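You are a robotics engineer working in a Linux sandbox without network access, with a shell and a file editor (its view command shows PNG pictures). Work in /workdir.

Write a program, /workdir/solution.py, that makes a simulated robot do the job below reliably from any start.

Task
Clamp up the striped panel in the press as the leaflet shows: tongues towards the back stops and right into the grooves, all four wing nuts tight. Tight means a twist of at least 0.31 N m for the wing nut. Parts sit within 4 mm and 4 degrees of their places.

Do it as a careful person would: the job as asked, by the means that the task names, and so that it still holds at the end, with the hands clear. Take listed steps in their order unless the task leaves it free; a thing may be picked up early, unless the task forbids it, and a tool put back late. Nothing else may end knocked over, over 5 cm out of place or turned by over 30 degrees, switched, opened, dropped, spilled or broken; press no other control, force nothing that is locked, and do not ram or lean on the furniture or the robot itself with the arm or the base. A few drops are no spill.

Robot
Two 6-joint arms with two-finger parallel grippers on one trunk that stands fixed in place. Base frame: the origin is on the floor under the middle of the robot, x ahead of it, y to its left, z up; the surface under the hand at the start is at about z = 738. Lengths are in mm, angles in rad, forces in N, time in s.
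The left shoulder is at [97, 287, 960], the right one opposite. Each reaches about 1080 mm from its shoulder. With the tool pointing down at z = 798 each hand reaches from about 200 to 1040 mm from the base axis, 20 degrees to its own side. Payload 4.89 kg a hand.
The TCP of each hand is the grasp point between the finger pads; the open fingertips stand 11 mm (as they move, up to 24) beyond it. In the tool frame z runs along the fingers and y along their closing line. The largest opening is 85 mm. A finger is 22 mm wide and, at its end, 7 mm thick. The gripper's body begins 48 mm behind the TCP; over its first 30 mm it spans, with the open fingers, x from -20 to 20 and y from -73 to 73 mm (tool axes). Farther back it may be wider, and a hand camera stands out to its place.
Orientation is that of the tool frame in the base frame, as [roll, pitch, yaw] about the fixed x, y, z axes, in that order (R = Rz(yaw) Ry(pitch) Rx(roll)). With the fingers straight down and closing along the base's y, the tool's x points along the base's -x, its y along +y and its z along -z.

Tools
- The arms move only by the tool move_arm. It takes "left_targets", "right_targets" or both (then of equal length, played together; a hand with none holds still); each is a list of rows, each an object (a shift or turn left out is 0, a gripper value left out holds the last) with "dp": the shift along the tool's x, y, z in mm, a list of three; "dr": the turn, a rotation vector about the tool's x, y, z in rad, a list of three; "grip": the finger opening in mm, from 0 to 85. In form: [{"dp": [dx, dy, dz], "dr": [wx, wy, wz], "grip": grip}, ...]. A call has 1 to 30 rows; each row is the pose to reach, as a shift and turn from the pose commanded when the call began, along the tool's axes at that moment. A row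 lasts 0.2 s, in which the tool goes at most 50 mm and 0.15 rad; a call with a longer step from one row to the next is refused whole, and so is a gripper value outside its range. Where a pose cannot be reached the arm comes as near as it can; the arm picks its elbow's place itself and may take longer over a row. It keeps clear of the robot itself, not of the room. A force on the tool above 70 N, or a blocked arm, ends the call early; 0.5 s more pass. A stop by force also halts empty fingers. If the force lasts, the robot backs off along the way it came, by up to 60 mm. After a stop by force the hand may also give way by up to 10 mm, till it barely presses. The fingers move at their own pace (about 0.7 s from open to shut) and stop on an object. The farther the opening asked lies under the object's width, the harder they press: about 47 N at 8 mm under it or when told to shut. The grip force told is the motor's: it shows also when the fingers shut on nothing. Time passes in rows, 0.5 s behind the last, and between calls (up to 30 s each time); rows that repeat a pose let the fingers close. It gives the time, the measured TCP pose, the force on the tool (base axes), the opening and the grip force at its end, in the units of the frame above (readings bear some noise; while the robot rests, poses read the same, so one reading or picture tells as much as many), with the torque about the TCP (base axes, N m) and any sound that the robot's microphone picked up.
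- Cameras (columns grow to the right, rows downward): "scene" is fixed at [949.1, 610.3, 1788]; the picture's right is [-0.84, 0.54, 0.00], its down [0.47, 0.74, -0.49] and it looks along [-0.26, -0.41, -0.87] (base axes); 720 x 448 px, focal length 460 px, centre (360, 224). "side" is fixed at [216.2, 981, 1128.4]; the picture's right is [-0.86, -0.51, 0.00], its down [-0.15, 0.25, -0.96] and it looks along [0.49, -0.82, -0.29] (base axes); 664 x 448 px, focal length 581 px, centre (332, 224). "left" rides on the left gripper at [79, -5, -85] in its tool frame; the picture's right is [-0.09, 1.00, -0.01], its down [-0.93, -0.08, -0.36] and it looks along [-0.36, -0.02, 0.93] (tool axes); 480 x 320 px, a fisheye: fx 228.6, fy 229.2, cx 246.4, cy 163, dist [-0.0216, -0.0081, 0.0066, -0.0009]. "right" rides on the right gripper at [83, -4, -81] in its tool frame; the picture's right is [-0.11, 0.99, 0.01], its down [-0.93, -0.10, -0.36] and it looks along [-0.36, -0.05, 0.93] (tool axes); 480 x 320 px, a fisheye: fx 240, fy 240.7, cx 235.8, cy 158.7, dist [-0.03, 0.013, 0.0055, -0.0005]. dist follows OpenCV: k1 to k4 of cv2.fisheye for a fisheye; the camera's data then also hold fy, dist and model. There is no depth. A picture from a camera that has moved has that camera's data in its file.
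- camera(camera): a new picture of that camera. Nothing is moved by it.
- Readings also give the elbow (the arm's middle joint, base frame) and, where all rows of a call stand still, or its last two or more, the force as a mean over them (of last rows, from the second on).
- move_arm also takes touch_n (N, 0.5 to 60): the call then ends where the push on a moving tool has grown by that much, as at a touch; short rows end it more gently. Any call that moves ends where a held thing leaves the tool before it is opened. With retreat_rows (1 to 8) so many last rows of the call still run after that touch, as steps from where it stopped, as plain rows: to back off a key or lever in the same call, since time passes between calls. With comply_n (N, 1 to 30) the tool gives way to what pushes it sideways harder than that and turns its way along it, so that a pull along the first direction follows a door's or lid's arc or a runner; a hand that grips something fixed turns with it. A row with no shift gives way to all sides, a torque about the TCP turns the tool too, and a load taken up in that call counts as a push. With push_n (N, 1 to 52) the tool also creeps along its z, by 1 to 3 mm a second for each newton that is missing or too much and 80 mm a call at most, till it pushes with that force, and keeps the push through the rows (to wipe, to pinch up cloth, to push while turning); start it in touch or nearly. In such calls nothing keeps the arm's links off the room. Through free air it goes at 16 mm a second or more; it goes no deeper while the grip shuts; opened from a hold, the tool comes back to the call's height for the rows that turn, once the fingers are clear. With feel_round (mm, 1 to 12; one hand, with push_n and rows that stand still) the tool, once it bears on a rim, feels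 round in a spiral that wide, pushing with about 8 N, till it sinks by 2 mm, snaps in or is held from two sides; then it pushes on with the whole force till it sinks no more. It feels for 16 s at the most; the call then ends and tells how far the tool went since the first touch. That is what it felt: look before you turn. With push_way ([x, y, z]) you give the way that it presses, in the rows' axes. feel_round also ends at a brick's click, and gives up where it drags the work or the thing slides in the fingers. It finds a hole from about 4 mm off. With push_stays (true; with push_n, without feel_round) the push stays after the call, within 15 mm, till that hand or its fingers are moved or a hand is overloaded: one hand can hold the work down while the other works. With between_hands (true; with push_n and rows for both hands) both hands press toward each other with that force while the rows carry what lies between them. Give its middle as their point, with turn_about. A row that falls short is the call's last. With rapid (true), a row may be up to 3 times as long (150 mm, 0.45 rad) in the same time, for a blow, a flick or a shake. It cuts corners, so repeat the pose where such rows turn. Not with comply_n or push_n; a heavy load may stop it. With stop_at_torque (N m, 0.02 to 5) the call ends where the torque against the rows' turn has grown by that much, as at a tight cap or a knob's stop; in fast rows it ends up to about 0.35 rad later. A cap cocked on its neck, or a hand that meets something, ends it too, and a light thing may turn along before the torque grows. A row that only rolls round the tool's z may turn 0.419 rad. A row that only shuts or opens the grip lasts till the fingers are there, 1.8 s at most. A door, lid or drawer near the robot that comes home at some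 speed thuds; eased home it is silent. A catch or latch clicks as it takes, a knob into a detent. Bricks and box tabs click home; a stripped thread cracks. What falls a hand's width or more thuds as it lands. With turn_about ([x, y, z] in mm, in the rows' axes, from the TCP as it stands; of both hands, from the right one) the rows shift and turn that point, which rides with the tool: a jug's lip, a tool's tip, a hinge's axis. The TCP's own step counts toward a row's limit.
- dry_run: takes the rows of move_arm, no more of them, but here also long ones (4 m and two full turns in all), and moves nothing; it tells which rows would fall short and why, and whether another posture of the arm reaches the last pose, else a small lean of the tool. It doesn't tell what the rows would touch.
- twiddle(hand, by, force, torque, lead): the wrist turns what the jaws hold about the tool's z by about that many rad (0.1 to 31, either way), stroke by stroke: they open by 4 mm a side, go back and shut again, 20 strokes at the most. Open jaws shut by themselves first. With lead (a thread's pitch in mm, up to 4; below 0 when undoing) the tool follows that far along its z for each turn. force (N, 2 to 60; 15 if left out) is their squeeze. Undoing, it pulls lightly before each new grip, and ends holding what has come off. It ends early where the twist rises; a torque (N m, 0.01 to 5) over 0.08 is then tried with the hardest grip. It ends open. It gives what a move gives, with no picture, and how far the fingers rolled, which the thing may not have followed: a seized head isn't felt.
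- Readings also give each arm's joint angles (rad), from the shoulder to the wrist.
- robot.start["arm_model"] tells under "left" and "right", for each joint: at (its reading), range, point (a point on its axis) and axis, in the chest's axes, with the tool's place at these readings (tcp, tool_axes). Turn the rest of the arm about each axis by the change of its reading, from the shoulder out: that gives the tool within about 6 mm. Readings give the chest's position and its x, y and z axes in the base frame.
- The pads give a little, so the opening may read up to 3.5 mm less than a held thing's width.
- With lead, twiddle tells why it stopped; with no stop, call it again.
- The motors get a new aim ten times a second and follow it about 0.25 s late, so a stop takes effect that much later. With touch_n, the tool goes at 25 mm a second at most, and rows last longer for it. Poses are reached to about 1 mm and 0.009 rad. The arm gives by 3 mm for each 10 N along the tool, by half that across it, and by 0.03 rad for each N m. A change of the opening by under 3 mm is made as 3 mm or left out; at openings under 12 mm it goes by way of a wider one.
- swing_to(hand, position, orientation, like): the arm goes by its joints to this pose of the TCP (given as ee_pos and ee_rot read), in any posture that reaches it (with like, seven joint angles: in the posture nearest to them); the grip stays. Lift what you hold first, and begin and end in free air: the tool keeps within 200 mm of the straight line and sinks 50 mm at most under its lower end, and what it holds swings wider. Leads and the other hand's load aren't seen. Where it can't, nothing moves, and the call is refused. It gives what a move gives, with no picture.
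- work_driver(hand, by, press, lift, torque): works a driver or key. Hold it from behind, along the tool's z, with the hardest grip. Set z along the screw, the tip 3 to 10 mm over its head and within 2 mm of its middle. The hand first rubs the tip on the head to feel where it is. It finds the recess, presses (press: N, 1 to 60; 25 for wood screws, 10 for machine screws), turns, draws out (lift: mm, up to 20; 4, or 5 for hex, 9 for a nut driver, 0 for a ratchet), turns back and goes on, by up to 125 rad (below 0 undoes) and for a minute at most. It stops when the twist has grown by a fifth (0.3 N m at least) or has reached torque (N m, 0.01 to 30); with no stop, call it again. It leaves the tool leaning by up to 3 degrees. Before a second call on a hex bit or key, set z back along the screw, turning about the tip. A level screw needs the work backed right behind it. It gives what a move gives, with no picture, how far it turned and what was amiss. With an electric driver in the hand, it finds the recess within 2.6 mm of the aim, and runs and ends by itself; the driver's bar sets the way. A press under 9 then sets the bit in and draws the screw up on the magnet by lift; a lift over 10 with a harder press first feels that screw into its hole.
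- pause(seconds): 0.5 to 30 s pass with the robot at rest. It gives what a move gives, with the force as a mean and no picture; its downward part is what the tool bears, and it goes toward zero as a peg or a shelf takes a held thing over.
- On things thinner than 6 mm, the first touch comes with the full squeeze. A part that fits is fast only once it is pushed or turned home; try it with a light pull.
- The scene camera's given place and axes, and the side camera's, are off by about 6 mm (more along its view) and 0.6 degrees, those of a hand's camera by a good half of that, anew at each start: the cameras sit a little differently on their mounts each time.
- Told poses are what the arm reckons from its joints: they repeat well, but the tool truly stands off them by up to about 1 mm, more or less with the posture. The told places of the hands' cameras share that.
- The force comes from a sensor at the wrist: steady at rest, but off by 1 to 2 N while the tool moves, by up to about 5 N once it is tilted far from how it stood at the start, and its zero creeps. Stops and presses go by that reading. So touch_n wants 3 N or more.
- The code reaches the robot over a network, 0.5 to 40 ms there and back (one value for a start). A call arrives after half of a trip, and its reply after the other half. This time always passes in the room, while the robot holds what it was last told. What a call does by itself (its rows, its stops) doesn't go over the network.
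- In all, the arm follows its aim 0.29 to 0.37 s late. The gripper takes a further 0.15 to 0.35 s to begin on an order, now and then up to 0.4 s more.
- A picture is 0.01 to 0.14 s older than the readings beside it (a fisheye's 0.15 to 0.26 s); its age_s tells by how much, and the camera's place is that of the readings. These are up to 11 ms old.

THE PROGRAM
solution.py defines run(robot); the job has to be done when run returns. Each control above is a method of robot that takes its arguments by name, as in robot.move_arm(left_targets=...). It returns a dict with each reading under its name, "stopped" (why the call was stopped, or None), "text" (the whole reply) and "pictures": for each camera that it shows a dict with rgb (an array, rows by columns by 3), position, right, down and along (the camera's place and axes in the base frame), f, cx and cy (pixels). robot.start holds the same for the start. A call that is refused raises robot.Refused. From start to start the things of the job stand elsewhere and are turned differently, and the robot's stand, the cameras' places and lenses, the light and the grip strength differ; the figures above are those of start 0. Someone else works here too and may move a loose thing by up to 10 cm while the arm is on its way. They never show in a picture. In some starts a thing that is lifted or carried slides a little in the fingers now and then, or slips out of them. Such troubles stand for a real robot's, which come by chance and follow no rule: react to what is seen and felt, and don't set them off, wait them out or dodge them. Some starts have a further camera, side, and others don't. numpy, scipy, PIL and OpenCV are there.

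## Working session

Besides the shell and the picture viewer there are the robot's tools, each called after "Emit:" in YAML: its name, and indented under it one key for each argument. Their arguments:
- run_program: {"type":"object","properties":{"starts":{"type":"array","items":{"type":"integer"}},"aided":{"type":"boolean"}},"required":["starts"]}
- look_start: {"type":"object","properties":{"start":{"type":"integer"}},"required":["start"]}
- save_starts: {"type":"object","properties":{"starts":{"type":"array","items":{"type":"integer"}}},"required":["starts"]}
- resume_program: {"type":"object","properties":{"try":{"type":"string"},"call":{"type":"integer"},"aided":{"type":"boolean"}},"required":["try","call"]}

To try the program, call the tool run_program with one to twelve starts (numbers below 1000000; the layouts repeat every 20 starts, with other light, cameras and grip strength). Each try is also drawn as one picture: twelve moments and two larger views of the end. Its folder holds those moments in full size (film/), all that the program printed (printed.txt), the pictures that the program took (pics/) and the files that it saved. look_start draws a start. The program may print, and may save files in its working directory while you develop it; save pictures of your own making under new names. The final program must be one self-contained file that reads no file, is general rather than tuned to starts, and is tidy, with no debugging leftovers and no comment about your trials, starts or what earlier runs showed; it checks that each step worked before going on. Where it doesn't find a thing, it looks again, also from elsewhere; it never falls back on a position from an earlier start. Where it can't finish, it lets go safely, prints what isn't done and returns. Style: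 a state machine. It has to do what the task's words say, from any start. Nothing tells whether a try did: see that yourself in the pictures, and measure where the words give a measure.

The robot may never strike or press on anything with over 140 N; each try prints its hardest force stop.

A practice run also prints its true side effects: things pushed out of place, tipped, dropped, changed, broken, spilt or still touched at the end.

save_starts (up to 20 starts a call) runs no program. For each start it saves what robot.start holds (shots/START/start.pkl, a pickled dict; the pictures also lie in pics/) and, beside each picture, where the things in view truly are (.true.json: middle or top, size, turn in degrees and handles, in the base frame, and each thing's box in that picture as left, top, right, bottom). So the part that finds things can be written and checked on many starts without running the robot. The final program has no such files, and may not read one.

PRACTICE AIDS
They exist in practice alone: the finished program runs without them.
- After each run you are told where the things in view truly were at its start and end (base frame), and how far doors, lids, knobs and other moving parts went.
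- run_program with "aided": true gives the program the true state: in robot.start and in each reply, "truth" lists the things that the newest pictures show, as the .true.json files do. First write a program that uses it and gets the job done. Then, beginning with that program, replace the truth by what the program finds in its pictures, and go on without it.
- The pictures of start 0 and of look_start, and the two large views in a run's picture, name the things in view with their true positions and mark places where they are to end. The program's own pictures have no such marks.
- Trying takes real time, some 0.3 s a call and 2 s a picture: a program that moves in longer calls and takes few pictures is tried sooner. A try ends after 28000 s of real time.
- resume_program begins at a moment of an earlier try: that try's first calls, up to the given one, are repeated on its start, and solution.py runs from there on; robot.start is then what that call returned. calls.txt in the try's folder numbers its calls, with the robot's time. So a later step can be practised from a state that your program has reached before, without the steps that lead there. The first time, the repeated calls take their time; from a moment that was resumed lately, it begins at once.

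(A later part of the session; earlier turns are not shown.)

Emit:
run_program:
  starts: [43,46,48,49,50,51,52,53,54,56,57,58]
  aided: true

```text
start 43: the program ran to its end; ended at 106 s after 88 calls; force stops 0; side effects: none; picture: runs/015_start43/film.png
truly, at the start (base frame, mm): grooved pine stave middle [619.0, 132.0, 746.0], turned -7.0 degrees; walnut stave middle [594.0, -355.0, 746.0], turned 0.0 degrees; middle pine stave middle [743.0, 246.0, 746.0], turned 172.0 degrees; walnut stave middle [684.0, 180.0, 746.0], turned -10.0 degrees; tongued pine stave middle [600.0, -277.0, 746.0], turned 4.0 degrees; red clamp bar middle [645.0, 517.0, 747.0], turned 4.0 degrees; red clamp bar middle [691.0, 346.0, 747.0], turned 171.0 degrees; wing nut middle [655.0, -482.0, 747.0], turned -98.0 degrees; wing nut middle [820.0, -318.0, 747.0], turned 91.0 degrees; wing nut middle [478.0, -497.0, 747.0], turned -48.0 degrees; wing nut middle [778.0, -442.0, 747.0], turned -43.0 degrees; panel leaflet middle [963.0, -99.0, 862.0], turned -91.0 degrees
truly, at the end (base frame, mm): grooved pine stave middle [619.0, 132.0, 746.0], turned -7.0 degrees; walnut stave middle [594.0, -355.0, 746.0], turned 0.0 degrees; middle pine stave middle [743.0, 246.0, 746.0], turned 172.0 degrees; walnut stave middle [684.0, 180.0, 746.0], turned -10.0 degrees; tongued pine stave middle [600.0, -277.0, 746.0], turned 4.0 degrees; red clamp bar middle [645.0, 517.0, 747.0], turned 4.0 degrees; red clamp bar middle [691.0, 346.0, 747.0], turned 171.0 degrees; wing nut middle [655.0, -482.0, 747.0], turned -98.0 degrees; wing nut middle [820.0, -318.0, 747.0], turned 91.0 degrees; wing nut middle [478.0, -497.0, 747.0], turned -48.0 degrees; wing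 nut middle [778.0, -442.0, 747.0], turned -43.0 degrees
press [680.31610107 -87.46896362   0.        ] (138.49778747558594, 136.61703491210938) 3.66778826713562
press [678.7338562  -89.77429199   0.        ] (134.06515502929688, 135.9229278564453) 4.548042297363281

start 46: the program ran to its end; ended at 110 s after 88 calls; force stops 0; side effects: none; picture: runs/015_start46/film.png
truly, at the start (base frame, mm): grooved pine stave middle [647.0, 395.0, 749.0], turned 19.0 degrees; walnut stave middle [785.0, 128.0, 749.0], turned 8.0 degrees; middle pine stave middle [752.0, 288.0, 749.0], turned -169.0 degrees; walnut stave middle [689.0, 211.0, 749.0], turned -162.0 degrees; tongued pine stave middle [540.0, 467.0, 749.0], turned -154.0 degrees; red clamp bar middle [834.0, -238.0, 750.0], turned -163.0 degrees; red clamp bar middle [874.0, -290.0, 750.0], turned 20.0 degrees; wing nut middle [767.0, -399.0, 750.0], turned -130.0 degrees; wing nut middle [951.0, -321.0, 750.0], turned -169.0 degrees; wing nut middle [621.0, -538.0, 750.0], turned 124.0 degrees; wing nut middle [1052.0, -429.0, 750.0], turned -115.0 degrees
truly, at the end (base frame, mm): grooved pine stave middle [647.0, 395.0, 749.0], turned 19.0 degrees; walnut stave middle [785.0, 128.0, 749.0], turned 8.0 degrees; middle pine stave middle [752.0, 288.0, 749.0], turned -169.0 degrees; walnut stave middle [689.0, 211.0, 749.0], turned -162.0 degrees; tongued pine stave middle [540.0, 467.0, 749.0], turned -154.0 degrees; red clamp bar middle [834.0, -238.0, 750.0], turned -163.0 degrees; red clamp bar middle [874.0, -290.0, 750.0], turned 20.0 degrees; wing nut middle [767.0, -399.0, 750.0], turned -130.0 degrees; wing nut middle [951.0, -321.0, 750.0], turned -169.0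 degrees; wing nut middle [621.0, -538.0, 750.0], turned 124.0 degrees; wing nut middle [1052.0, -429.0, 750.0], turned -115.0 degrees
press [772.11578369 -38.00866699   0.        ] (125.4274673461914, 124.61080932617188) 80.27242279052734
press [772.00003052 -41.           0.        ] (124.1212387084961, 121.32645416259766) 80.53767395019531

start 48: the program ran to its end; ended at 110 s after 88 calls; force stops 0; side effects: none; picture: runs/015_start48/film.png
truly, at the start (base frame, mm): grooved pine stave middle [774.0, 572.0, 756.0], turned -144.0 degrees; walnut stave middle [783.0, 375.0, 756.0], turned 173.0 degrees; middle pine stave middle [768.0, 289.0, 756.0], turned -19.0 degrees; walnut stave middle [699.0, 448.0, 756.0], turned 4.0 degrees; tongued pine stave middle [709.0, -483.0, 756.0], turned 14.0 degrees; red clamp bar middle [455.0, -104.0, 757.0], turned 175.0 degrees; red clamp bar middle [772.0, 223.0, 757.0], turned -14.0 degrees; wing nut middle [625.0, -212.0, 757.0], turned -98.0 degrees; wing nut middle [767.0, -234.0, 757.0], turned -169.0 degrees; wing nut middle [501.0, -336.0, 757.0], turned 169.0 degrees; wing nut middle [632.0, -370.0, 757.0], turned -39.0 degrees
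truly, at the end (base frame, mm): grooved pine stave middle [774.0, 572.0, 756.0], turned -144.0 degrees; walnut stave middle [783.0, 375.0, 756.0], turned 173.0 degrees; middle pine stave middle [768.0, 289.0, 756.0], turned -19.0 degrees; walnut stave middle [699.0, 448.0, 756.0], turned 4.0 degrees; tongued pine stave middle [709.0, -483.0, 756.0], turned 14.0 degrees; red clamp bar middle [455.0, -104.0, 757.0], turned 175.0 degrees; red clamp bar middle [772.0, 223.0, 757.0], turned -14.0 degrees; wing nut middle [625.0, -212.0, 757.0], turned -98.0 degrees; wing nut middle [767.0, -234.0, 757.0], turned -169.0 degrees; wing nut middle [501.0, -336.0, 757.0], turned 169.0 degrees; wing nut middle [632.0, -370.0, 757.0], turned -39.0 degrees
press [739.32104492  42.76953125   0.        ] (131.63958740234375, 124.19682312011719) 3.052882671356201
press [740.87521362  48.87823486   0.        ] (133.4591827392578, 128.0549774169922) 3.7152888774871826

start 49: the program ran to its end; ended at 111 s after 88 calls; force stops 0; side effects: none; picture: runs/015_start49/film.png
truly, at the start (base frame, mm): grooved pine stave middle [803.0, 467.0, 742.0], turned 147.0 degrees; walnut stave middle [628.0, 420.0, 742.0], turned -176.0 degrees; middle pine stave middle [582.0, -295.0, 742.0], turned -6.0 degrees; walnut stave middle [674.0, 302.0, 742.0], turned -3.0 degrees; tongued pine stave middle [603.0, 226.0, 742.0], turned 4.0 degrees; red clamp bar middle [531.0, -208.0, 743.0], turned 8.0 degrees; red clamp bar middle [628.0, 141.0, 743.0], turned 177.0 degrees; wing nut middle [669.0, -395.0, 743.0], turned 23.0 degrees; wing nut middle [896.0, -292.0, 743.0], turned 9.0 degrees; wing nut middle [495.0, -475.0, 743.0], turned -38.0 degrees;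 wing nut middle [522.0, -435.0, 743.0], turned 177.0 degrees
truly, at the end (base frame, mm): grooved pine stave middle [803.0, 467.0, 742.0], turned 147.0 degrees; walnut stave middle [628.0, 420.0, 742.0], turned -176.0 degrees; middle pine stave middle [582.0, -295.0, 742.0], turned -6.0 degrees; walnut stave middle [674.0, 302.0, 742.0], turned -3.0 degrees; tongued pine stave middle [603.0, 226.0, 742.0], turned 4.0 degrees; red clamp bar middle [531.0, -208.0, 743.0], turned 8.0 degrees; red clamp bar middle [628.0, 141.0, 743.0], turned 177.0 degrees; wing nut middle [669.0, -395.0, 743.0], turned 23.0 degrees; wing nut middle [896.0, -292.0, 743.0], turned 9.0 degrees; wing nut middle [495.0, -475.0, 743.0], turned -38.0 degrees; wing nut middle [522.0, -435.0, 743.0], turned 177.0 degrees
press [665.70532227 -30.82019043   0.        ] (132.26095581054688, 128.5558624267578) 4.830420017242432
press [664.44671631 -38.74621582   0.        ] (129.81211853027344, 130.73834228515625) 4.085616588592529

start 50: the program ran to its end; ended at 107 s after 88 calls; force stops 0; side effects: none; picture: runs/015_start50/film.png
truly, at the start (base frame, mm): grooved pine stave middle [846.0, 383.0, 751.0], turned 164.0 degrees; walnut stave middle [699.0, 187.0, 751.0], turned -15.0 degrees; middle pine stave middle [785.0, 245.0, 751.0], turned -9.0 degrees; walnut stave middle [887.0, 492.0, 751.0], turned -22.0 degrees; tongued pine stave middle [802.0, 327.0, 751.0], turned -20.0 degrees; red clamp bar middle [632.0, -161.0, 752.0], turned -8.0 degrees; red clamp bar middle [683.0, -252.0, 752.0], turned -1.0 degrees; wing nut middle [658.0, -341.0, 752.0], turned -113.0 degrees; wing nut middle [735.0, -364.0, 752.0], turned -130.0 degrees;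 wing nut middle [548.0, -496.0, 752.0], turned -144.0 degrees; wing nut middle [772.0, -472.0, 752.0], turned 28.0 degrees
truly, at the end (base frame, mm): grooved pine stave middle [846.0, 383.0, 751.0], turned 164.0 degrees; walnut stave middle [699.0, 187.0, 751.0], turned -15.0 degrees; middle pine stave middle [785.0, 245.0, 751.0], turned -9.0 degrees; walnut stave middle [887.0, 492.0, 751.0], turned -22.0 degrees; tongued pine stave middle [802.0, 327.0, 751.0], turned -20.0 degrees; red clamp bar middle [632.0, -161.0, 752.0], turned -8.0 degrees; red clamp bar middle [683.0, -252.0, 752.0], turned -1.0 degrees; wing nut middle [658.0, -341.0, 752.0], turned -113.0 degrees; wing nut middle [735.0, -364.0, 752.0], turned -130.0 degrees; wing nut middle [548.0, -496.0, 752.0], turned -144.0 degrees; wing nut middle [772.0, -472.0, 752.0], turned 28.0 degrees
press [743.01922607 -21.38146973   0.        ] (137.8479461669922, 136.1138458251953) 9.211027145385742
press [740.08001709 -24.44000244   0.        ] (134.77456665039062, 135.05740356445312) 8.13010311126709

start 51: the program ran to its end; ended at 110 s after 88 calls; force stops 0; side effects: none; picture: runs/015_start51/film.png
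truly, at the start (base frame, mm): grooved pine stave middle [658.0, 370.0, 745.0], turned 179.0 degrees; walnut stave middle [557.0, 257.0, 745.0], turned -176.0 degrees; middle pine stave middle [628.0, 163.0, 745.0], turned -176.0 degrees; walnut stave middle [708.0, 465.0, 745.0], turned 170.0 degrees; tongued pine stave middle [730.0, 312.0, 745.0], turned -6.0 degrees; red clamp bar middle [532.0, -257.0, 746.0], turned -175.0 degrees; red clamp bar middle [471.0, -429.0, 746.0], turned 71.0 degrees; wing nut middle [738.0, -330.0, 747.0], turned 108.0 degrees; wing nut middle [769.0, -267.0, 747.0], turned 96.0 degrees; wing nut middle [797.0, -371.0, 747.0], turned 18.0 degrees; wing nut middle [711.0, -417.0, 747.0], turned 129.0 degrees
truly, at the end (base frame, mm): grooved pine stave middle [658.0, 370.0, 745.0], turned 179.0 degrees; walnut stave middle [557.0, 257.0, 745.0], turned -176.0 degrees; middle pine stave middle [628.0, 163.0, 745.0], turned -176.0 degrees; walnut stave middle [708.0, 465.0, 745.0], turned 170.0 degrees; tongued pine stave middle [730.0, 312.0, 745.0], turned -6.0 degrees; red clamp bar middle [532.0, -257.0, 746.0], turned -175.0 degrees; red clamp bar middle [471.0, -429.0, 746.0], turned 71.0 degrees; wing nut middle [738.0, -330.0, 747.0], turned 108.0 degrees; wing nut middle [769.0, -267.0, 747.0], turned 96.0 degrees; wing nut middle [797.0, -371.0, 747.0], turned 18.0 degrees; wing nut middle [711.0, -417.0, 747.0], turned 129.0 degrees
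press [680. -19.   0.] (120.0, 123.0) 90.0
press [675.74246216 -25.00384521   0.        ] (119.07722473144531, 120.68310546875) 89.13194274902344

start 52: the program ran to its end; ended at 114 s after 88 calls; force stops 0; side effects: none; picture: runs/015_start52/film.png
truly, at the start (base frame, mm): grooved pine stave middle [565.0, 374.0, 758.0], turned -166.0 degrees; walnut stave middle [606.0, 525.0, 758.0], turned -5.0 degrees; middle pine stave middle [693.0, 297.0, 758.0], turned 5.0 degrees; walnut stave middle [550.0, -130.0, 758.0], turned 174.0 degrees; tongued pine stave middle [696.0, -58.0, 758.0], turned -172.0 degrees; red clamp bar middle [673.0, 458.0, 759.0], turned 179.0 degrees; red clamp bar middle [555.0, 631.0, 759.0], turned -173.0 degrees; wing nut middle [508.0, -231.0, 760.0], turned -41.0 degrees; wing nut middle [584.0, -218.0, 760.0], turned 21.0 degrees; wing nut middle [562.0, -310.0, 760.0], turned -109.0 degrees; wing nut middle [626.0, -292.0, 760.0], turned 9.0 degrees
truly, at the end (base frame, mm): grooved pine stave middle [565.0, 374.0, 758.0], turned -166.0 degrees; walnut stave middle [606.0, 525.0, 758.0], turned -5.0 degrees; middle pine stave middle [693.0, 297.0, 758.0], turned 5.0 degrees; walnut stave middle [550.0, -130.0, 758.0], turned 174.0 degrees; tongued pine stave middle [696.0, -58.0, 758.0], turned -172.0 degrees; red clamp bar middle [673.0, 458.0, 759.0], turned 179.0 degrees; red clamp bar middle [555.0, 631.0, 759.0], turned -173.0 degrees; wing nut middle [508.0, -231.0, 760.0], turned -41.0 degrees; wing nut middle [584.0, -218.0, 760.0], turned 21.0 degrees; wing nut middle [562.0, -310.0, 760.0], turned -109.0 degrees; wing nut middle [626.0, -292.0, 760.0], turned 9.0 degrees
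press [649.69892883 117.09667969   0.        ] (139.12474060058594, 148.22418212890625) 89.36341094970703
press [656.81585693 113.76171875   0.        ] (134.3376007080078, 147.56358337402344) 87.46644592285156

start 53: the program ran to its end; ended at 106 s after 88 calls; force stops 0; side effects: none; picture: runs/015_start53/film.png
truly, at the start (base frame, mm): grooved pine stave middle [656.0, 511.0, 743.0], turned 168.0 degrees; walnut stave middle [704.0, 319.0, 743.0], turned -167.0 degrees; middle pine stave middle [712.0, 251.0, 743.0], turned 7.0 degrees; walnut stave middle [717.0, 175.0, 743.0], turned 10.0 degrees; tongued pine stave middle [703.0, 386.0, 743.0], turned -170.0 degrees; red clamp bar middle [695.0, -162.0, 744.0], turned 6.0 degrees; red clamp bar middle [662.0, -294.0, 744.0], turned -151.0 degrees; wing nut middle [829.0, -379.0, 744.0], turned 19.0 degrees; wing nut middle [860.0, -259.0, 744.0], turned -106.0 degrees; wing nut middle [763.0, -438.0, 744.0], turned 17.0 degrees; wing nut middle [790.0, -498.0, 744.0], turned -177.0 degrees
truly, at the end (base frame, mm): grooved pine stave middle [656.0, 511.0, 743.0], turned 168.0 degrees; walnut stave middle [704.0, 319.0, 743.0], turned -167.0 degrees; middle pine stave middle [712.0, 251.0, 743.0], turned 7.0 degrees; walnut stave middle [717.0, 175.0, 743.0], turned 10.0 degrees; tongued pine stave middle [703.0, 386.0, 743.0], turned -170.0 degrees; red clamp bar middle [695.0, -162.0, 744.0], turned 6.0 degrees; red clamp bar middle [662.0, -294.0, 744.0], turned -151.0 degrees; wing nut middle [829.0, -379.0, 744.0], turned 19.0 degrees; wing nut middle [860.0, -259.0, 744.0], turned -106.0 degrees; wing nut middle [763.0, -438.0, 744.0], turned 17.0 degrees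; wing nut middle [790.0, -498.0, 744.0], turned -177.0 degrees
press [743.91223145   5.93011475   0.        ] (130.6246795654297, 136.67921447753906) 81.19320678710938
press [736.40539551   2.56759644   0.        ] (132.3411865234375, 133.32757568359375) 80.53767395019531

start 54: the program ran to its end; ended at 108 s after 88 calls; force stops 0; side effects: none; picture: runs/015_start54/film.png
truly, at the start (base frame, mm): grooved pine stave middle [897.0, 491.0, 751.0], turned 160.0 degrees; walnut stave middle [905.0, 393.0, 751.0], turned 156.0 degrees; middle pine stave middle [894.0, 258.0, 751.0], turned 155.0 degrees; walnut stave middle [792.0, 216.0, 751.0], turned -19.0 degrees; tongued pine stave middle [766.0, 148.0, 751.0], turned 171.0 degrees; red clamp bar middle [578.0, -177.0, 752.0], turned -9.0 degrees; red clamp bar middle [662.0, -257.0, 752.0], turned -18.0 degrees; wing nut middle [406.0, -297.0, 752.0], turned 121.0 degrees; wing nut middle [479.0, -232.0, 752.0], turned 12.0 degrees; wing nut middle [425.0, -414.0, 752.0], turned 76.0 degrees; wing nut middle [486.0, -400.0, 752.0], turned 109.0 degrees
truly, at the end (base frame, mm): grooved pine stave middle [897.0, 491.0, 751.0], turned 160.0 degrees; walnut stave middle [905.0, 393.0, 751.0], turned 156.0 degrees; middle pine stave middle [894.0, 258.0, 751.0], turned 155.0 degrees; walnut stave middle [792.0, 216.0, 751.0], turned -19.0 degrees; tongued pine stave middle [766.0, 148.0, 751.0], turned 171.0 degrees; red clamp bar middle [578.0, -177.0, 752.0], turned -9.0 degrees; red clamp bar middle [662.0, -257.0, 752.0], turned -18.0 degrees; wing nut middle [406.0, -297.0, 752.0], turned 121.0 degrees; wing nut middle [479.0, -232.0, 752.0], turned 12.0 degrees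; wing nut middle [425.0, -414.0, 752.0], turned 76.0 degrees; wing nut middle [486.0, -400.0, 752.0], turned 109.0 degrees
press [732.72210693 -10.09152222   0.        ] (127.98275756835938, 123.82736206054688) 11.51383113861084
press [731.40307617  -9.06057739   0.        ] (122.3367691040039, 120.763671875) 10.520785331726074

start 56: the program ran to its end; ended at 114 s after 88 calls; force stops 0; side effects: none; picture: runs/015_start56/film.png
truly, at the start (base frame, mm): grooved pine stave middle [533.0, -524.0, 751.0], turned 2.0 degrees; walnut stave middle [833.0, 110.0, 751.0], turned -16.0 degrees; middle pine stave middle [536.0, -196.0, 751.0], turned 110.0 degrees; walnut stave middle [906.0, 292.0, 751.0], turned -19.0 degrees; tongued pine stave middle [816.0, 395.0, 751.0], turned 177.0 degrees; red clamp bar middle [885.0, 182.0, 752.0], turned 163.0 degrees; red clamp bar middle [961.0, 455.0, 752.0], turned 1.0 degrees; wing nut middle [687.0, -349.0, 753.0], turned -95.0 degrees; wing nut middle [877.0, -287.0, 753.0], turned -68.0 degrees; wing nut middle [588.0, -391.0, 753.0], turned 26.0 degrees; wing nut middle [749.0, -482.0, 753.0], turned -46.0 degrees
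truly, at the end (base frame, mm): grooved pine stave middle [533.0, -524.0, 751.0], turned 2.0 degrees; walnut stave middle [833.0, 110.0, 751.0], turned -16.0 degrees; middle pine stave middle [536.0, -196.0, 751.0], turned 110.0 degrees; walnut stave middle [906.0, 292.0, 751.0], turned -19.0 degrees; tongued pine stave middle [816.0, 395.0, 751.0], turned 177.0 degrees; red clamp bar middle [885.0, 182.0, 752.0], turned 163.0 degrees; red clamp bar middle [961.0, 455.0, 752.0], turned 1.0 degrees; wing nut middle [687.0, -349.0, 753.0], turned -95.0 degrees; wing nut middle [877.0, -287.0, 753.0], turned -68.0 degrees; wing nut middle [588.0, -391.0, 753.0], turned 26.0 degrees; wing nut middle [749.0, -482.0, 753.0], turned -46.0 degrees
press [783.11538696 -37.5769043    0.        ] (127.17340850830078, 126.91029357910156) 15.255118370056152
press [783.77001953 -33.53561401   0.        ] (128.42088317871094, 132.23422241210938) 15.64224624633789
left [783.77001953 -33.53561401 900.        ] out of reach -5.34654857000146

start 57: the program ran to its end; ended at 109 s after 88 calls; force stops 0; side effects: none; picture: runs/015_start57/film.png
truly, at the start (base frame, mm): grooved pine stave middle [666.0, 467.0, 752.0], turned -179.0 degrees; walnut stave middle [539.0, -267.0, 752.0], turned -67.0 degrees; middle pine stave middle [744.0, -116.0, 752.0], turned -167.0 degrees; walnut stave middle [694.0, 410.0, 752.0], turned 2.0 degrees; tongued pine stave middle [604.0, 597.0, 752.0], turned 172.0 degrees; red clamp bar middle [664.0, 333.0, 753.0], turned -1.0 degrees; red clamp bar middle [739.0, 268.0, 753.0], turned -172.0 degrees; wing nut middle [733.0, -228.0, 753.0], turned -90.0 degrees; wing nut middle [844.0, -180.0, 753.0], turned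 -9.0 degrees; wing nut middle [650.0, -215.0, 753.0], turned -97.0 degrees; wing nut middle [882.0, -286.0, 753.0], turned -71.0 degrees
truly, at the end (base frame, mm): grooved pine stave middle [666.0, 467.0, 752.0], turned -179.0 degrees; walnut stave middle [539.0, -267.0, 752.0], turned -67.0 degrees; middle pine stave middle [744.0, -116.0, 752.0], turned -167.0 degrees; walnut stave middle [694.0, 410.0, 752.0], turned 2.0 degrees; tongued pine stave middle [604.0, 597.0, 752.0], turned 172.0 degrees; red clamp bar middle [664.0, 333.0, 753.0], turned -1.0 degrees; red clamp bar middle [739.0, 268.0, 753.0], turned -172.0 degrees; wing nut middle [733.0, -228.0, 753.0], turned -90.0 degrees; wing nut middle [844.0, -180.0, 753.0], turned -9.0 degrees; wing nut middle [650.0, -215.0, 753.0], turned -97.0 degrees; wing nut middle [882.0, -286.0, 753.0], turned -71.0 degrees
press [710.95440674  86.203125     0.        ] (135.78652954101562, 146.0818328857422) 81.74057006835938
press [702.77999878  81.53994751   0.        ] (137.6029815673828, 143.11842346191406) 81.8698959350586

start 58: the program ran to its end; ended at 105 s after 88 calls; force stops 0; side effects: none; picture: runs/015_start58/film.png
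truly, at the start (base frame, mm): grooved pine stave middle [731.0, 427.0, 748.0], turned -169.0 degrees; walnut stave middle [753.0, 330.0, 748.0], turned 173.0 degrees; middle pine stave middle [693.0, 277.0, 748.0], turned 168.0 degrees; walnut stave middle [704.0, 605.0, 748.0], turned -180.0 degrees; tongued pine stave middle [573.0, -369.0, 748.0], turned -7.0 degrees; red clamp bar middle [660.0, -54.0, 749.0], turned -5.0 degrees; red clamp bar middle [692.0, 491.0, 749.0], turned -173.0 degrees; wing nut middle [642.0, -140.0, 749.0], turned -59.0 degrees; wing nut middle [684.0, -227.0, 749.0], turned -144.0 degrees; wing nut middle [636.0, -291.0, 749.0], turned 96.0 degrees; wing nut middle [870.0, -196.0, 749.0], turned -82.0 degrees
truly, at the end (base frame, mm): grooved pine stave middle [731.0, 427.0, 748.0], turned -169.0 degrees; walnut stave middle [753.0, 330.0, 748.0], turned 173.0 degrees; middle pine stave middle [693.0, 277.0, 748.0], turned 168.0 degrees; walnut stave middle [704.0, 605.0, 748.0], turned -180.0 degrees; tongued pine stave middle [573.0, -369.0, 748.0], turned -7.0 degrees; red clamp bar middle [660.0, -54.0, 749.0], turned -5.0 degrees; red clamp bar middle [692.0, 491.0, 749.0], turned -173.0 degrees; wing nut middle [642.0, -140.0, 749.0], turned -59.0 degrees; wing nut middle [684.0, -227.0, 749.0], turned -144.0 degrees; wing nut middle [636.0, -291.0, 749.0], turned 96.0 degrees; wing nut middle [870.0, -196.0, 749.0], turned -82.0 degrees
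press [708.57260132 104.93972778   0.        ] (137.7128448486328, 131.95516967773438) 6.009006023406982
press [706.05706787 104.29919434   0.        ] (134.76895141601562, 130.10986328125) 6.981057643890381
```

```bash
cd /workdir && ls && ls src dev tmp runs && cat src/00_head.py src/10_vision.py src/30_hand.py
```

```text
dev
pics
runs
shots
solution.py
src
start0
tmp
dev:
base.py
cam.py
collect.py
dbg.py
exp.py
mont.py

runs:
002_start0
003_start0
004_start0
004_start2
004_start6
005_start0
006_start0
007_start0
008_start0
009_start0
010_start0
011_start0
012_start0
014_start41
014_start42
014_start44
014_start45
015_start43
015_start46
015_start48
015_start49
015_start50
015_start51
015_start52
015_start53
015_start54
015_start56
015_start57
015_start58

src:
00_head.py
10_vision.py
30_hand.py

tmp:
a.png
b.png
sc0.png
sc1.png
sc2.png
sc3.png
t1.py
t2.py
t3.py
t4.py
tr.py
tr2.py
import itertools

import cv2
import numpy as np
from scipy import ndimage
from scipy.spatial.transform import Rotation

PI = np.pi
UP = np.array([0.0, 0.0, 1.0])
MOUNT_SPREAD = np.array([4.0, 4.0, 5.0, 0.01, 0.01, 0.01])


# ---------------------------------------------------------------- geometry

def turn(vector):
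    return Rotation.from_rotvec(np.asarray(vector, float)).as_matrix()


def turn_z(angle):
    return turn([0.0, 0.0, angle])


def rotvec(matrix):
    return Rotation.from_matrix(matrix).as_rotvec()


def wrap(angle, period=2 * PI):
    return (angle + period / 2) % period - period / 2


def unit(vectors):
    return vectors / (np.linalg.norm(vectors, axis=-1, keepdims=True) + 1e-12)


class View:
    """One picture of a hand's fisheye camera, with a correction of the camera's told place."""

    def __init__(self, picture, mount):
        self.rgb = picture["rgb"].astype(np.float32)
        self.told_place = np.array(picture["position"], float)
        left, _, right = np.linalg.svd(np.array([picture[k] for k in ("right", "down", "along")], float))
        self.told_axes = left @ right
        self.focal = np.array([picture["f"], picture["fy"]])
        self.centre = np.array([picture["cx"], picture["cy"]]) - 0.5
        self.dist = np.array(picture["dist"], float)
        rows, cols = np.indices(self.rgb.shape[:2])
        self.usable = np.hypot((cols - self.centre[0]) / self.focal[0], (rows - self.centre[1]) / self.focal[1]) < 0.98
        self.usable[:2] = self.usable[-2:] = self.usable[:, :2] = self.usable[:, -2:] = False
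        self.set_mount(mount)

    def set_mount(self, mount):
        self.place = self.told_place + mount[:3] @ self.told_axes
        self.axes = turn(mount[3:6]) @ self.told_axes

    def _stretch(self, angle):
        return np.polyval(np.r_[self.dist[::-1], 1.0], angle * angle)

    def project(self, points):
        local = (np.asarray(points, float) - self.place) @ self.axes.T
        radius = np.hypot(local[..., 0], local[..., 1]) + 1e-9
        angle = np.minimum(np.arctan2(radius, local[..., 2]), 1.6)
        return local[..., :2] * (angle * self._stretch(angle) / radius)[..., None] * self.focal + self.centre

    def sees(self, pixels):
        col = np.clip(np.rint(pixels[..., 0]).astype(int), 0, self.usable.shape[1] - 1)
        row = np.clip(np.rint(pixels[..., 1]).astype(int), 0, self.usable.shape[0] - 1)
        return self.usable[row, col]

    def colours(self, pixels):
        flat = pixels.reshape(pixels.shape[0], -1, 2).astype(np.float32)
        found = cv2.remap(self.rgb, flat, None, cv2.INTER_LINEAR, borderMode=cv2.BORDER_REPLICATE)
        return found.reshape(pixels.shape[:-1] + (3,))

    def hide(self, corners):
        """Marks the picture of the convex body with these corners as unusable."""
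        blend = np.linspace(0, 1, 6)[:, None, None, None]
        pixels = self.project((corners[:, None] * blend + corners[None] * (1 - blend)).reshape(-1, 3))
        mask = self.usable.astype(np.uint8)
        cv2.fillConvexPoly(mask, cv2.convexHull(np.rint(pixels).astype(np.int32)), 0)
        self.usable = mask > 0


class Shape:
    """Boxes, upright posts and level rings at nominal size, which give the edges that a camera can see."""

    def __init__(self, boxes=(), posts=(), rings=(), lines=None, spacing=5.0):
        self.boxes = np.array(boxes, float).reshape(-1, 2, 3)
        self.posts = list(posts)
        self.spacing = spacing
        if lines is None:
            lines = [line for box in self.boxes for line in self.box_edges(box)]
        pieces = [self._line(*line) for line in lines] + [self._ring(*ring) for ring in rings]
        self.points, self.tangents = (np.concatenate(part) for part in zip(*pieces))
        cores = [((x - .7 * r, y - .7 * r, low), (x + .7 * r, y + .7 * r, high - .5)) for x, y, r, low, high in self.posts]
        self.solids = np.concatenate([self.boxes, np.array(cores, float).reshape(-1, 2, 3)])

    @staticmethod
    def box_edges(box):
        corners = list(itertools.product(*np.transpose(box)))
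        return [(corners[i], corners[i | bit]) for i in range(8) for bit in (1, 2, 4) if not i & bit]

    def _line(self, start, end):
        start, end = np.array(start, float), np.array(end, float)
        length = np.linalg.norm(end - start)
        count = int(max(length / self.spacing, min(length / 2.5, 12))) if length > 6 else 0
        share = np.linspace(2.0, length - 2.0, count)[:, None] / max(length, 1.0)
        return start + (end - start) * share, np.tile(unit(end - start), (count, 1))

    @staticmethod
    def _ring(x, y, z, radius):
        angle = np.linspace(0, 2 * PI, 20, endpoint=False)
        out = np.c_[np.cos(angle), np.sin(angle), 0 * angle]
        return [x, y, z] + radius * out, np.cross(UP, out)

    def outline(self, eye):
        """Edge points and their directions, with the posts' flanks as seen from the eye."""
        pieces = [(self.points, self.tangents)]
        for x, y, radius, low, high in self.posts:
            towards = eye[:2] - [x, y]
            if np.linalg.norm(towards) > 2 * radius:
                for sign in (-1, 1):
                    angle = np.arctan2(towards[1], towards[0]) + sign * np.arccos(radius / np.linalg.norm(towards))
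                    flank = [x + radius * np.cos(angle), y + radius * np.sin(angle)]
                    pieces.append(self._line(flank + [low], flank + [high]))
        return (np.concatenate(part) for part in zip(*pieces))

    def blocks(self, points, eye):
        """Tells for each point whether the shape stands between it and the eye."""
        way = (eye - points)[:, None, None, :]
        reach = (self.solids + np.array([[0.05], [-0.05]]) - points[:, None, None, :]) / np.where(abs(way) < 1e-9, 1e-9, way)
        enter, leave = reach.min(2).max(2), reach.max(2).min(2)
        return ((np.maximum(enter, 0) < np.minimum(leave, 1))).any(1)


class Body:
    """A shape at a place, turned and scaled."""

    def __init__(self, shape, place, axes, scale):
        self.shape, self.place, self.axes, self.scale = shape, np.array(place, float), axes, scale

    @property
    def yaw(self):
        return float(np.arctan2(self.axes[1, 0], self.axes[0, 0]))

    def world(self, points):
        return self.place + self.scale * np.asarray(points, float) @ self.axes.T

    def local(self, points):
        return (np.asarray(points, float) - self.place) @ self.axes / self.scale

    def moved(self, change):
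        """The body shifted and turned along its own axes, and scaled, by the seven numbers given."""
        return Body(self.shape, self.place + self.axes @ change[:3], self.axes @ turn(change[3:6]), self.scale + change[6])


# ---------------------------------------------------------------- fitting shapes to the edges in pictures

class EdgeMatch:
    """Pairs the edge points of a body that a view should show with the picture's edges near them."""

    STEP = 0.5

    def __init__(self, view, body, reach, others=()):
        self.view = view
        eye = body.local(view.place)
        points, tangents = body.shape.outline(eye)
        pixels = view.project(body.world(points))
        along = view.project(body.world(points + tangents)) - pixels
        keep = view.sees(pixels) & ~body.shape.blocks(points, eye) & (np.linalg.norm(along, axis=1) > 0.15)
        for other in others:
            keep &= ~other.shape.blocks(other.local(body.world(points)), other.local(view.place))
        points, pixels, along = points[keep], pixels[keep], along[keep]
        stride = np.linalg.norm(along, axis=1) * body.shape.spacing
        along = unit(along)
        normals = along[:, ::-1] * [1, -1]
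        room = self._room(pixels, along, normals, stride)
        keep = room > 3.0
        self.points, self.normals = points[keep], normals[keep]
        self.offsets, self.weights = np.zeros((2, int(keep.sum())))
        if keep.any():
            self._search(pixels[keep], along[keep], np.minimum(reach, np.maximum(room[keep] / 2, reach - 2.0)), reach)
        self.targets = pixels[keep] + self.normals * self.offsets[:, None]

    @staticmethod
    def _room(pixels, along, normals, stride):
        """How far each point lies from the next edge that runs beside it; edges close together blur into one."""
        apart = pixels[None] - pixels[:, None]
        across = abs(np.einsum("ijk,ik->ij", apart, normals))
        ahead = abs(np.einsum("ijk,ik->ij", apart, along))
        beside = (abs(along @ along.T) > 0.97) & (ahead < 0.6 * stride[:, None]) & (across > 0.35)
        return np.where(beside, across, 99.0).min(1, initial=99.0)

    def _search(self, pixels, along, limit, reach):
        steps = np.arange(-reach - 2, reach + 2.01, self.STEP)
        grid = (pixels[:, None, None] + self.normals[:, None, None] * steps[None, :, None, None]
                + along[:, None, None] * np.linspace(-1.5, 1.5, 4)[None, None, :, None])
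        profile = np.sqrt(self.view.colours(grid).mean(2) + 10.0)
        slope = np.linalg.norm(ndimage.gaussian_filter1d(profile, 1.4, axis=1, order=1), axis=2) / self.STEP
        before, here, after = slope[:, :-2], slope[:, 1:-1], slope[:, 2:]
        steps = steps[1:-1]
        peak = (here > before) & (here >= after) & (abs(steps) <= limit[:, None]) & self.view.sees(grid[:, 1:-1, 1])
        merit = np.where(peak, here * np.exp(-0.5 * (steps / (0.8 * reach)) ** 2), 0.0)
        pick = np.arange(len(pixels)), merit.argmax(1)
        curve = np.minimum(before[pick] - 2 * here[pick] + after[pick], -1e-9)
        self.offsets = steps[pick[1]] + self.STEP * np.clip(0.5 * (before[pick] - after[pick]) / curve, -1, 1)
        self.weights = np.where(merit[pick] > 0, np.clip((here[pick] - 0.12) / 0.3, 0.0, 1.0), 0.0)

    def errors(self, body):
        return ((self.view.project(body.world(self.points)) - self.targets) * self.normals).sum(1)


def refine(errors, weights, start, spread, softness):
    """A few robust Gauss-Newton steps; spread tells how far each number may stray from zero (0: held)."""
    values, free = start.copy(), np.flatnonzero(spread)
    for _ in range(3):
        base = errors(values)
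        slopes = np.stack([(errors(values + 1e-4 * spread[i] * np.eye(len(values))[i]) - base) * 1e4 for i in free], 1)
        trust = weights / (1 + (base / softness) ** 2) ** 2
        normal = slopes.T @ (slopes * trust[:, None]) + np.eye(len(free))
        values[free] -= spread[free] * np.linalg.solve(normal, slopes.T @ (base * trust) + values[free] / spread[free])
    return values


def fit(body, views, spread, reaches=(8, 5, 3, 2), others=(), mount=None):
    """Fits a body to the views; gives it with the share of its edges that the pictures bear out.

    With a mount, that correction of the camera's place is fitted too, and changed in place.
    """
    values = np.r_[np.zeros(7), np.zeros(6) if mount is None else mount]
    spread = np.r_[spread, np.zeros(6) if mount is None else MOUNT_SPREAD]

    def errors(trial):
        if mount is not None:
            mount[:] = trial[7:]
            for view in views:
                view.set_mount(mount)
        moved = body.moved(trial)
        return np.concatenate([match.errors(moved) for match in matches])

    support = 0.0
    for reach in reaches:
        matches = [EdgeMatch(view, body.moved(values), reach, others) for view in views]
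        weights = np.concatenate([match.weights for match in matches])
        if np.count_nonzero(weights) < 10:
            return body, 0.0
        values = refine(errors, weights, values, spread, reach / 2)
        support = float(np.mean((weights > 0.1) & (abs(errors(values)) < 1.0)))
    return body.moved(values), support


# ---------------------------------------------------------------- hands

def pointing_down(yaw, lean=0.0):
    """Tool axes with the camera behind the direction yaw; lean tips the fingers towards that direction."""
    return turn_z(yaw) @ turn([0.0, -lean, 0.0]) @ np.diag([-1.0, 1.0, -1.0])


def fingertip(gap):
    """How far the fingertips stand beyond the TCP at this opening."""
    return np.sqrt(57.5 ** 2 - (gap / 2 - 5.7) ** 2) - 33.3


def finger_hulls(gap, margin):
    """Corners of convex bodies that hold the fingers and their links, in tool axes."""
    tip, inner = fingertip(gap) + margin, gap / 2 - margin
    pad = [(inner, tip), (gap / 2 + 8 + margin, tip), (gap / 2 + 15 + margin, tip - 40), (inner, tip - 40)]
    links = [(inner, tip - 40), (gap / 2 + 32 + margin, tip - 44), (80, -95), (0, -95), (0, -72)]
    return [np.array([(x, side * y, z) for x in (-half - margin, half + margin) for y, z in section])
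            for side in (-1, 1) for half, section in ((11, pad), (20, links))]


class Hand:
    """One arm with its gripper and camera. Poses are in the base frame."""

    BASE, SIDE_OFFSET, WRIST_OFFSET, TOOL_LENGTH, ARM_LENGTH, WRIST_RANGE = (60.0, 420.0), 134.0, 100.0, 242.0, 817.0, 3.0

    def __init__(self, robot, name):
        self.robot, self.name = robot, name
        self.side = 1 if name == "left" else -1
        self.base = np.array(robot.start["chest position"]) + [self.BASE[0], self.side * self.BASE[1], 0.0]
        self.mount = np.zeros(6)
        self.note(robot.start)
        self.aim, self.aim_axes = self.place, self.axes

    def note(self, reply):
        self.place = np.array(reply[f"{self.name}_ee_pos"], float)
        self.axes = Rotation.from_euler("xyz", reply[f"{self.name}_ee_rot"]).as_matrix()
        self.force = np.array(reply[f"{self.name}_force"], float)
        self.torque = np.array(reply[f"{self.name}_ft_torque"], float)
        self.gap = float(reply[f"{self.name}_finger_gap"])

    def heading(self, place, axes=None):
        """The direction in which the arm stretches for this pose; the wrist's range is centred on it."""
        wrist = np.asarray(place) - self.base - (0 if axes is None else self.TOOL_LENGTH * axes[:, 2])
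        return np.arctan2(wrist[1], wrist[0]) + self.side * np.arcsin(min(self.SIDE_OFFSET / np.hypot(*wrist[:2]), 1.0))

    def spare_reach(self, place, axes=None):
        """By how much the arm could stretch beyond this pose."""
        axes = pointing_down(0.0) if axes is None else axes
        ahead, across = turn_z(self.heading(place, axes)).T[:2]
        wrist = place - self.base - self.TOOL_LENGTH * axes[:, 2] - self.WRIST_OFFSET * unit(np.cross(axes[:, 2], across))
        return self.ARM_LENGTH - np.hypot(wrist @ ahead, wrist[2])

    def _yaw_and_lean(self, place, axes):
        sine = np.cross(-UP, axes[:, 2])
        lean = unit(sine) * np.arctan2(np.linalg.norm(sine), -axes[2, 2])
        upright = turn(-lean) @ axes
        heading = self.heading(place, axes)
        return heading + wrap(np.arctan2(-upright[1, 0], -upright[0, 0]) - heading), lean

    def path(self, start, end, step=46.0):
        """Poses, a row apart, along the straight way between two poses; the wrist keeps within its range."""
        (yaw0, lean0), (yaw1, lean1) = self._yaw_and_lean(*start), self._yaw_and_lean(*end)
        angle = np.hypot(yaw1 - yaw0, np.linalg.norm(lean1 - lean0))
        count = max(1, int(np.ceil(max(np.linalg.norm(end[0] - start[0]) / step, angle / 0.128))))
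        return [(start[0] + (end[0] - start[0]) * share,
                 turn(lean0 + (lean1 - lean0) * share) @ pointing_down(yaw0 + (yaw1 - yaw0) * share))
                for share in np.arange(1, count + 1) / count]

    def play(self, poses, grip=None, **options):
        """Runs the poses as rows; gives why the arm stopped early, or None."""
        for first in range(0, len(poses), 30):
            chunk = poses[first:first + 30]
            rows = [{"dp": ((place - self.aim) @ self.aim_axes).tolist(), "dr": rotvec(self.aim_axes.T @ axes).tolist()}
                    for place, axes in chunk]
            if grip is not None:
                rows[0]["grip"] = float(grip)
            reply = self.robot.move_arm(**{f"{self.name}_targets": rows}, **options)
            self.note(reply)
            stopped = reply["stopped"] or ("out of reach" if "out of reach" in reply["text"] else None)
            if stopped:
                self.aim, self.aim_axes = self.place, self.axes
                if "row's line" in stopped:
                    self.aim_axes = min(chunk, key=lambda pose: np.linalg.norm(pose[0] - self.place))[1]
                return stopped
            self.aim, self.aim_axes = chunk[-1]
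        return None

    def move(self, place=None, axes=None, via=(), step=46.0, rest=0, **options):
        """Goes through the poses in via to a pose, and stands there for so many rows."""
        end = (self.aim if place is None else np.array(place, float), self.aim_axes if axes is None else axes)
        stations = [(self.aim, self.aim_axes), *via, end]
        poses = [pose for start, stop in zip(stations, stations[1:]) for pose in self.path(start, stop, step)]
        return self.play(poses + [end] * rest, **options)

    def look(self):
        """A picture with the fingers masked out; the arm should have come to rest."""
        reply = self.robot.camera(camera=self.name)
        return self.view(reply["pictures"][self.name])

    def view(self, picture):
        view = View(picture, self.mount)
        for corners in finger_hulls(self.gap, 1.5 if self.mount.any() else 6.0):
            view.hide(self.place + corners @ self.axes.T)
        return view
```

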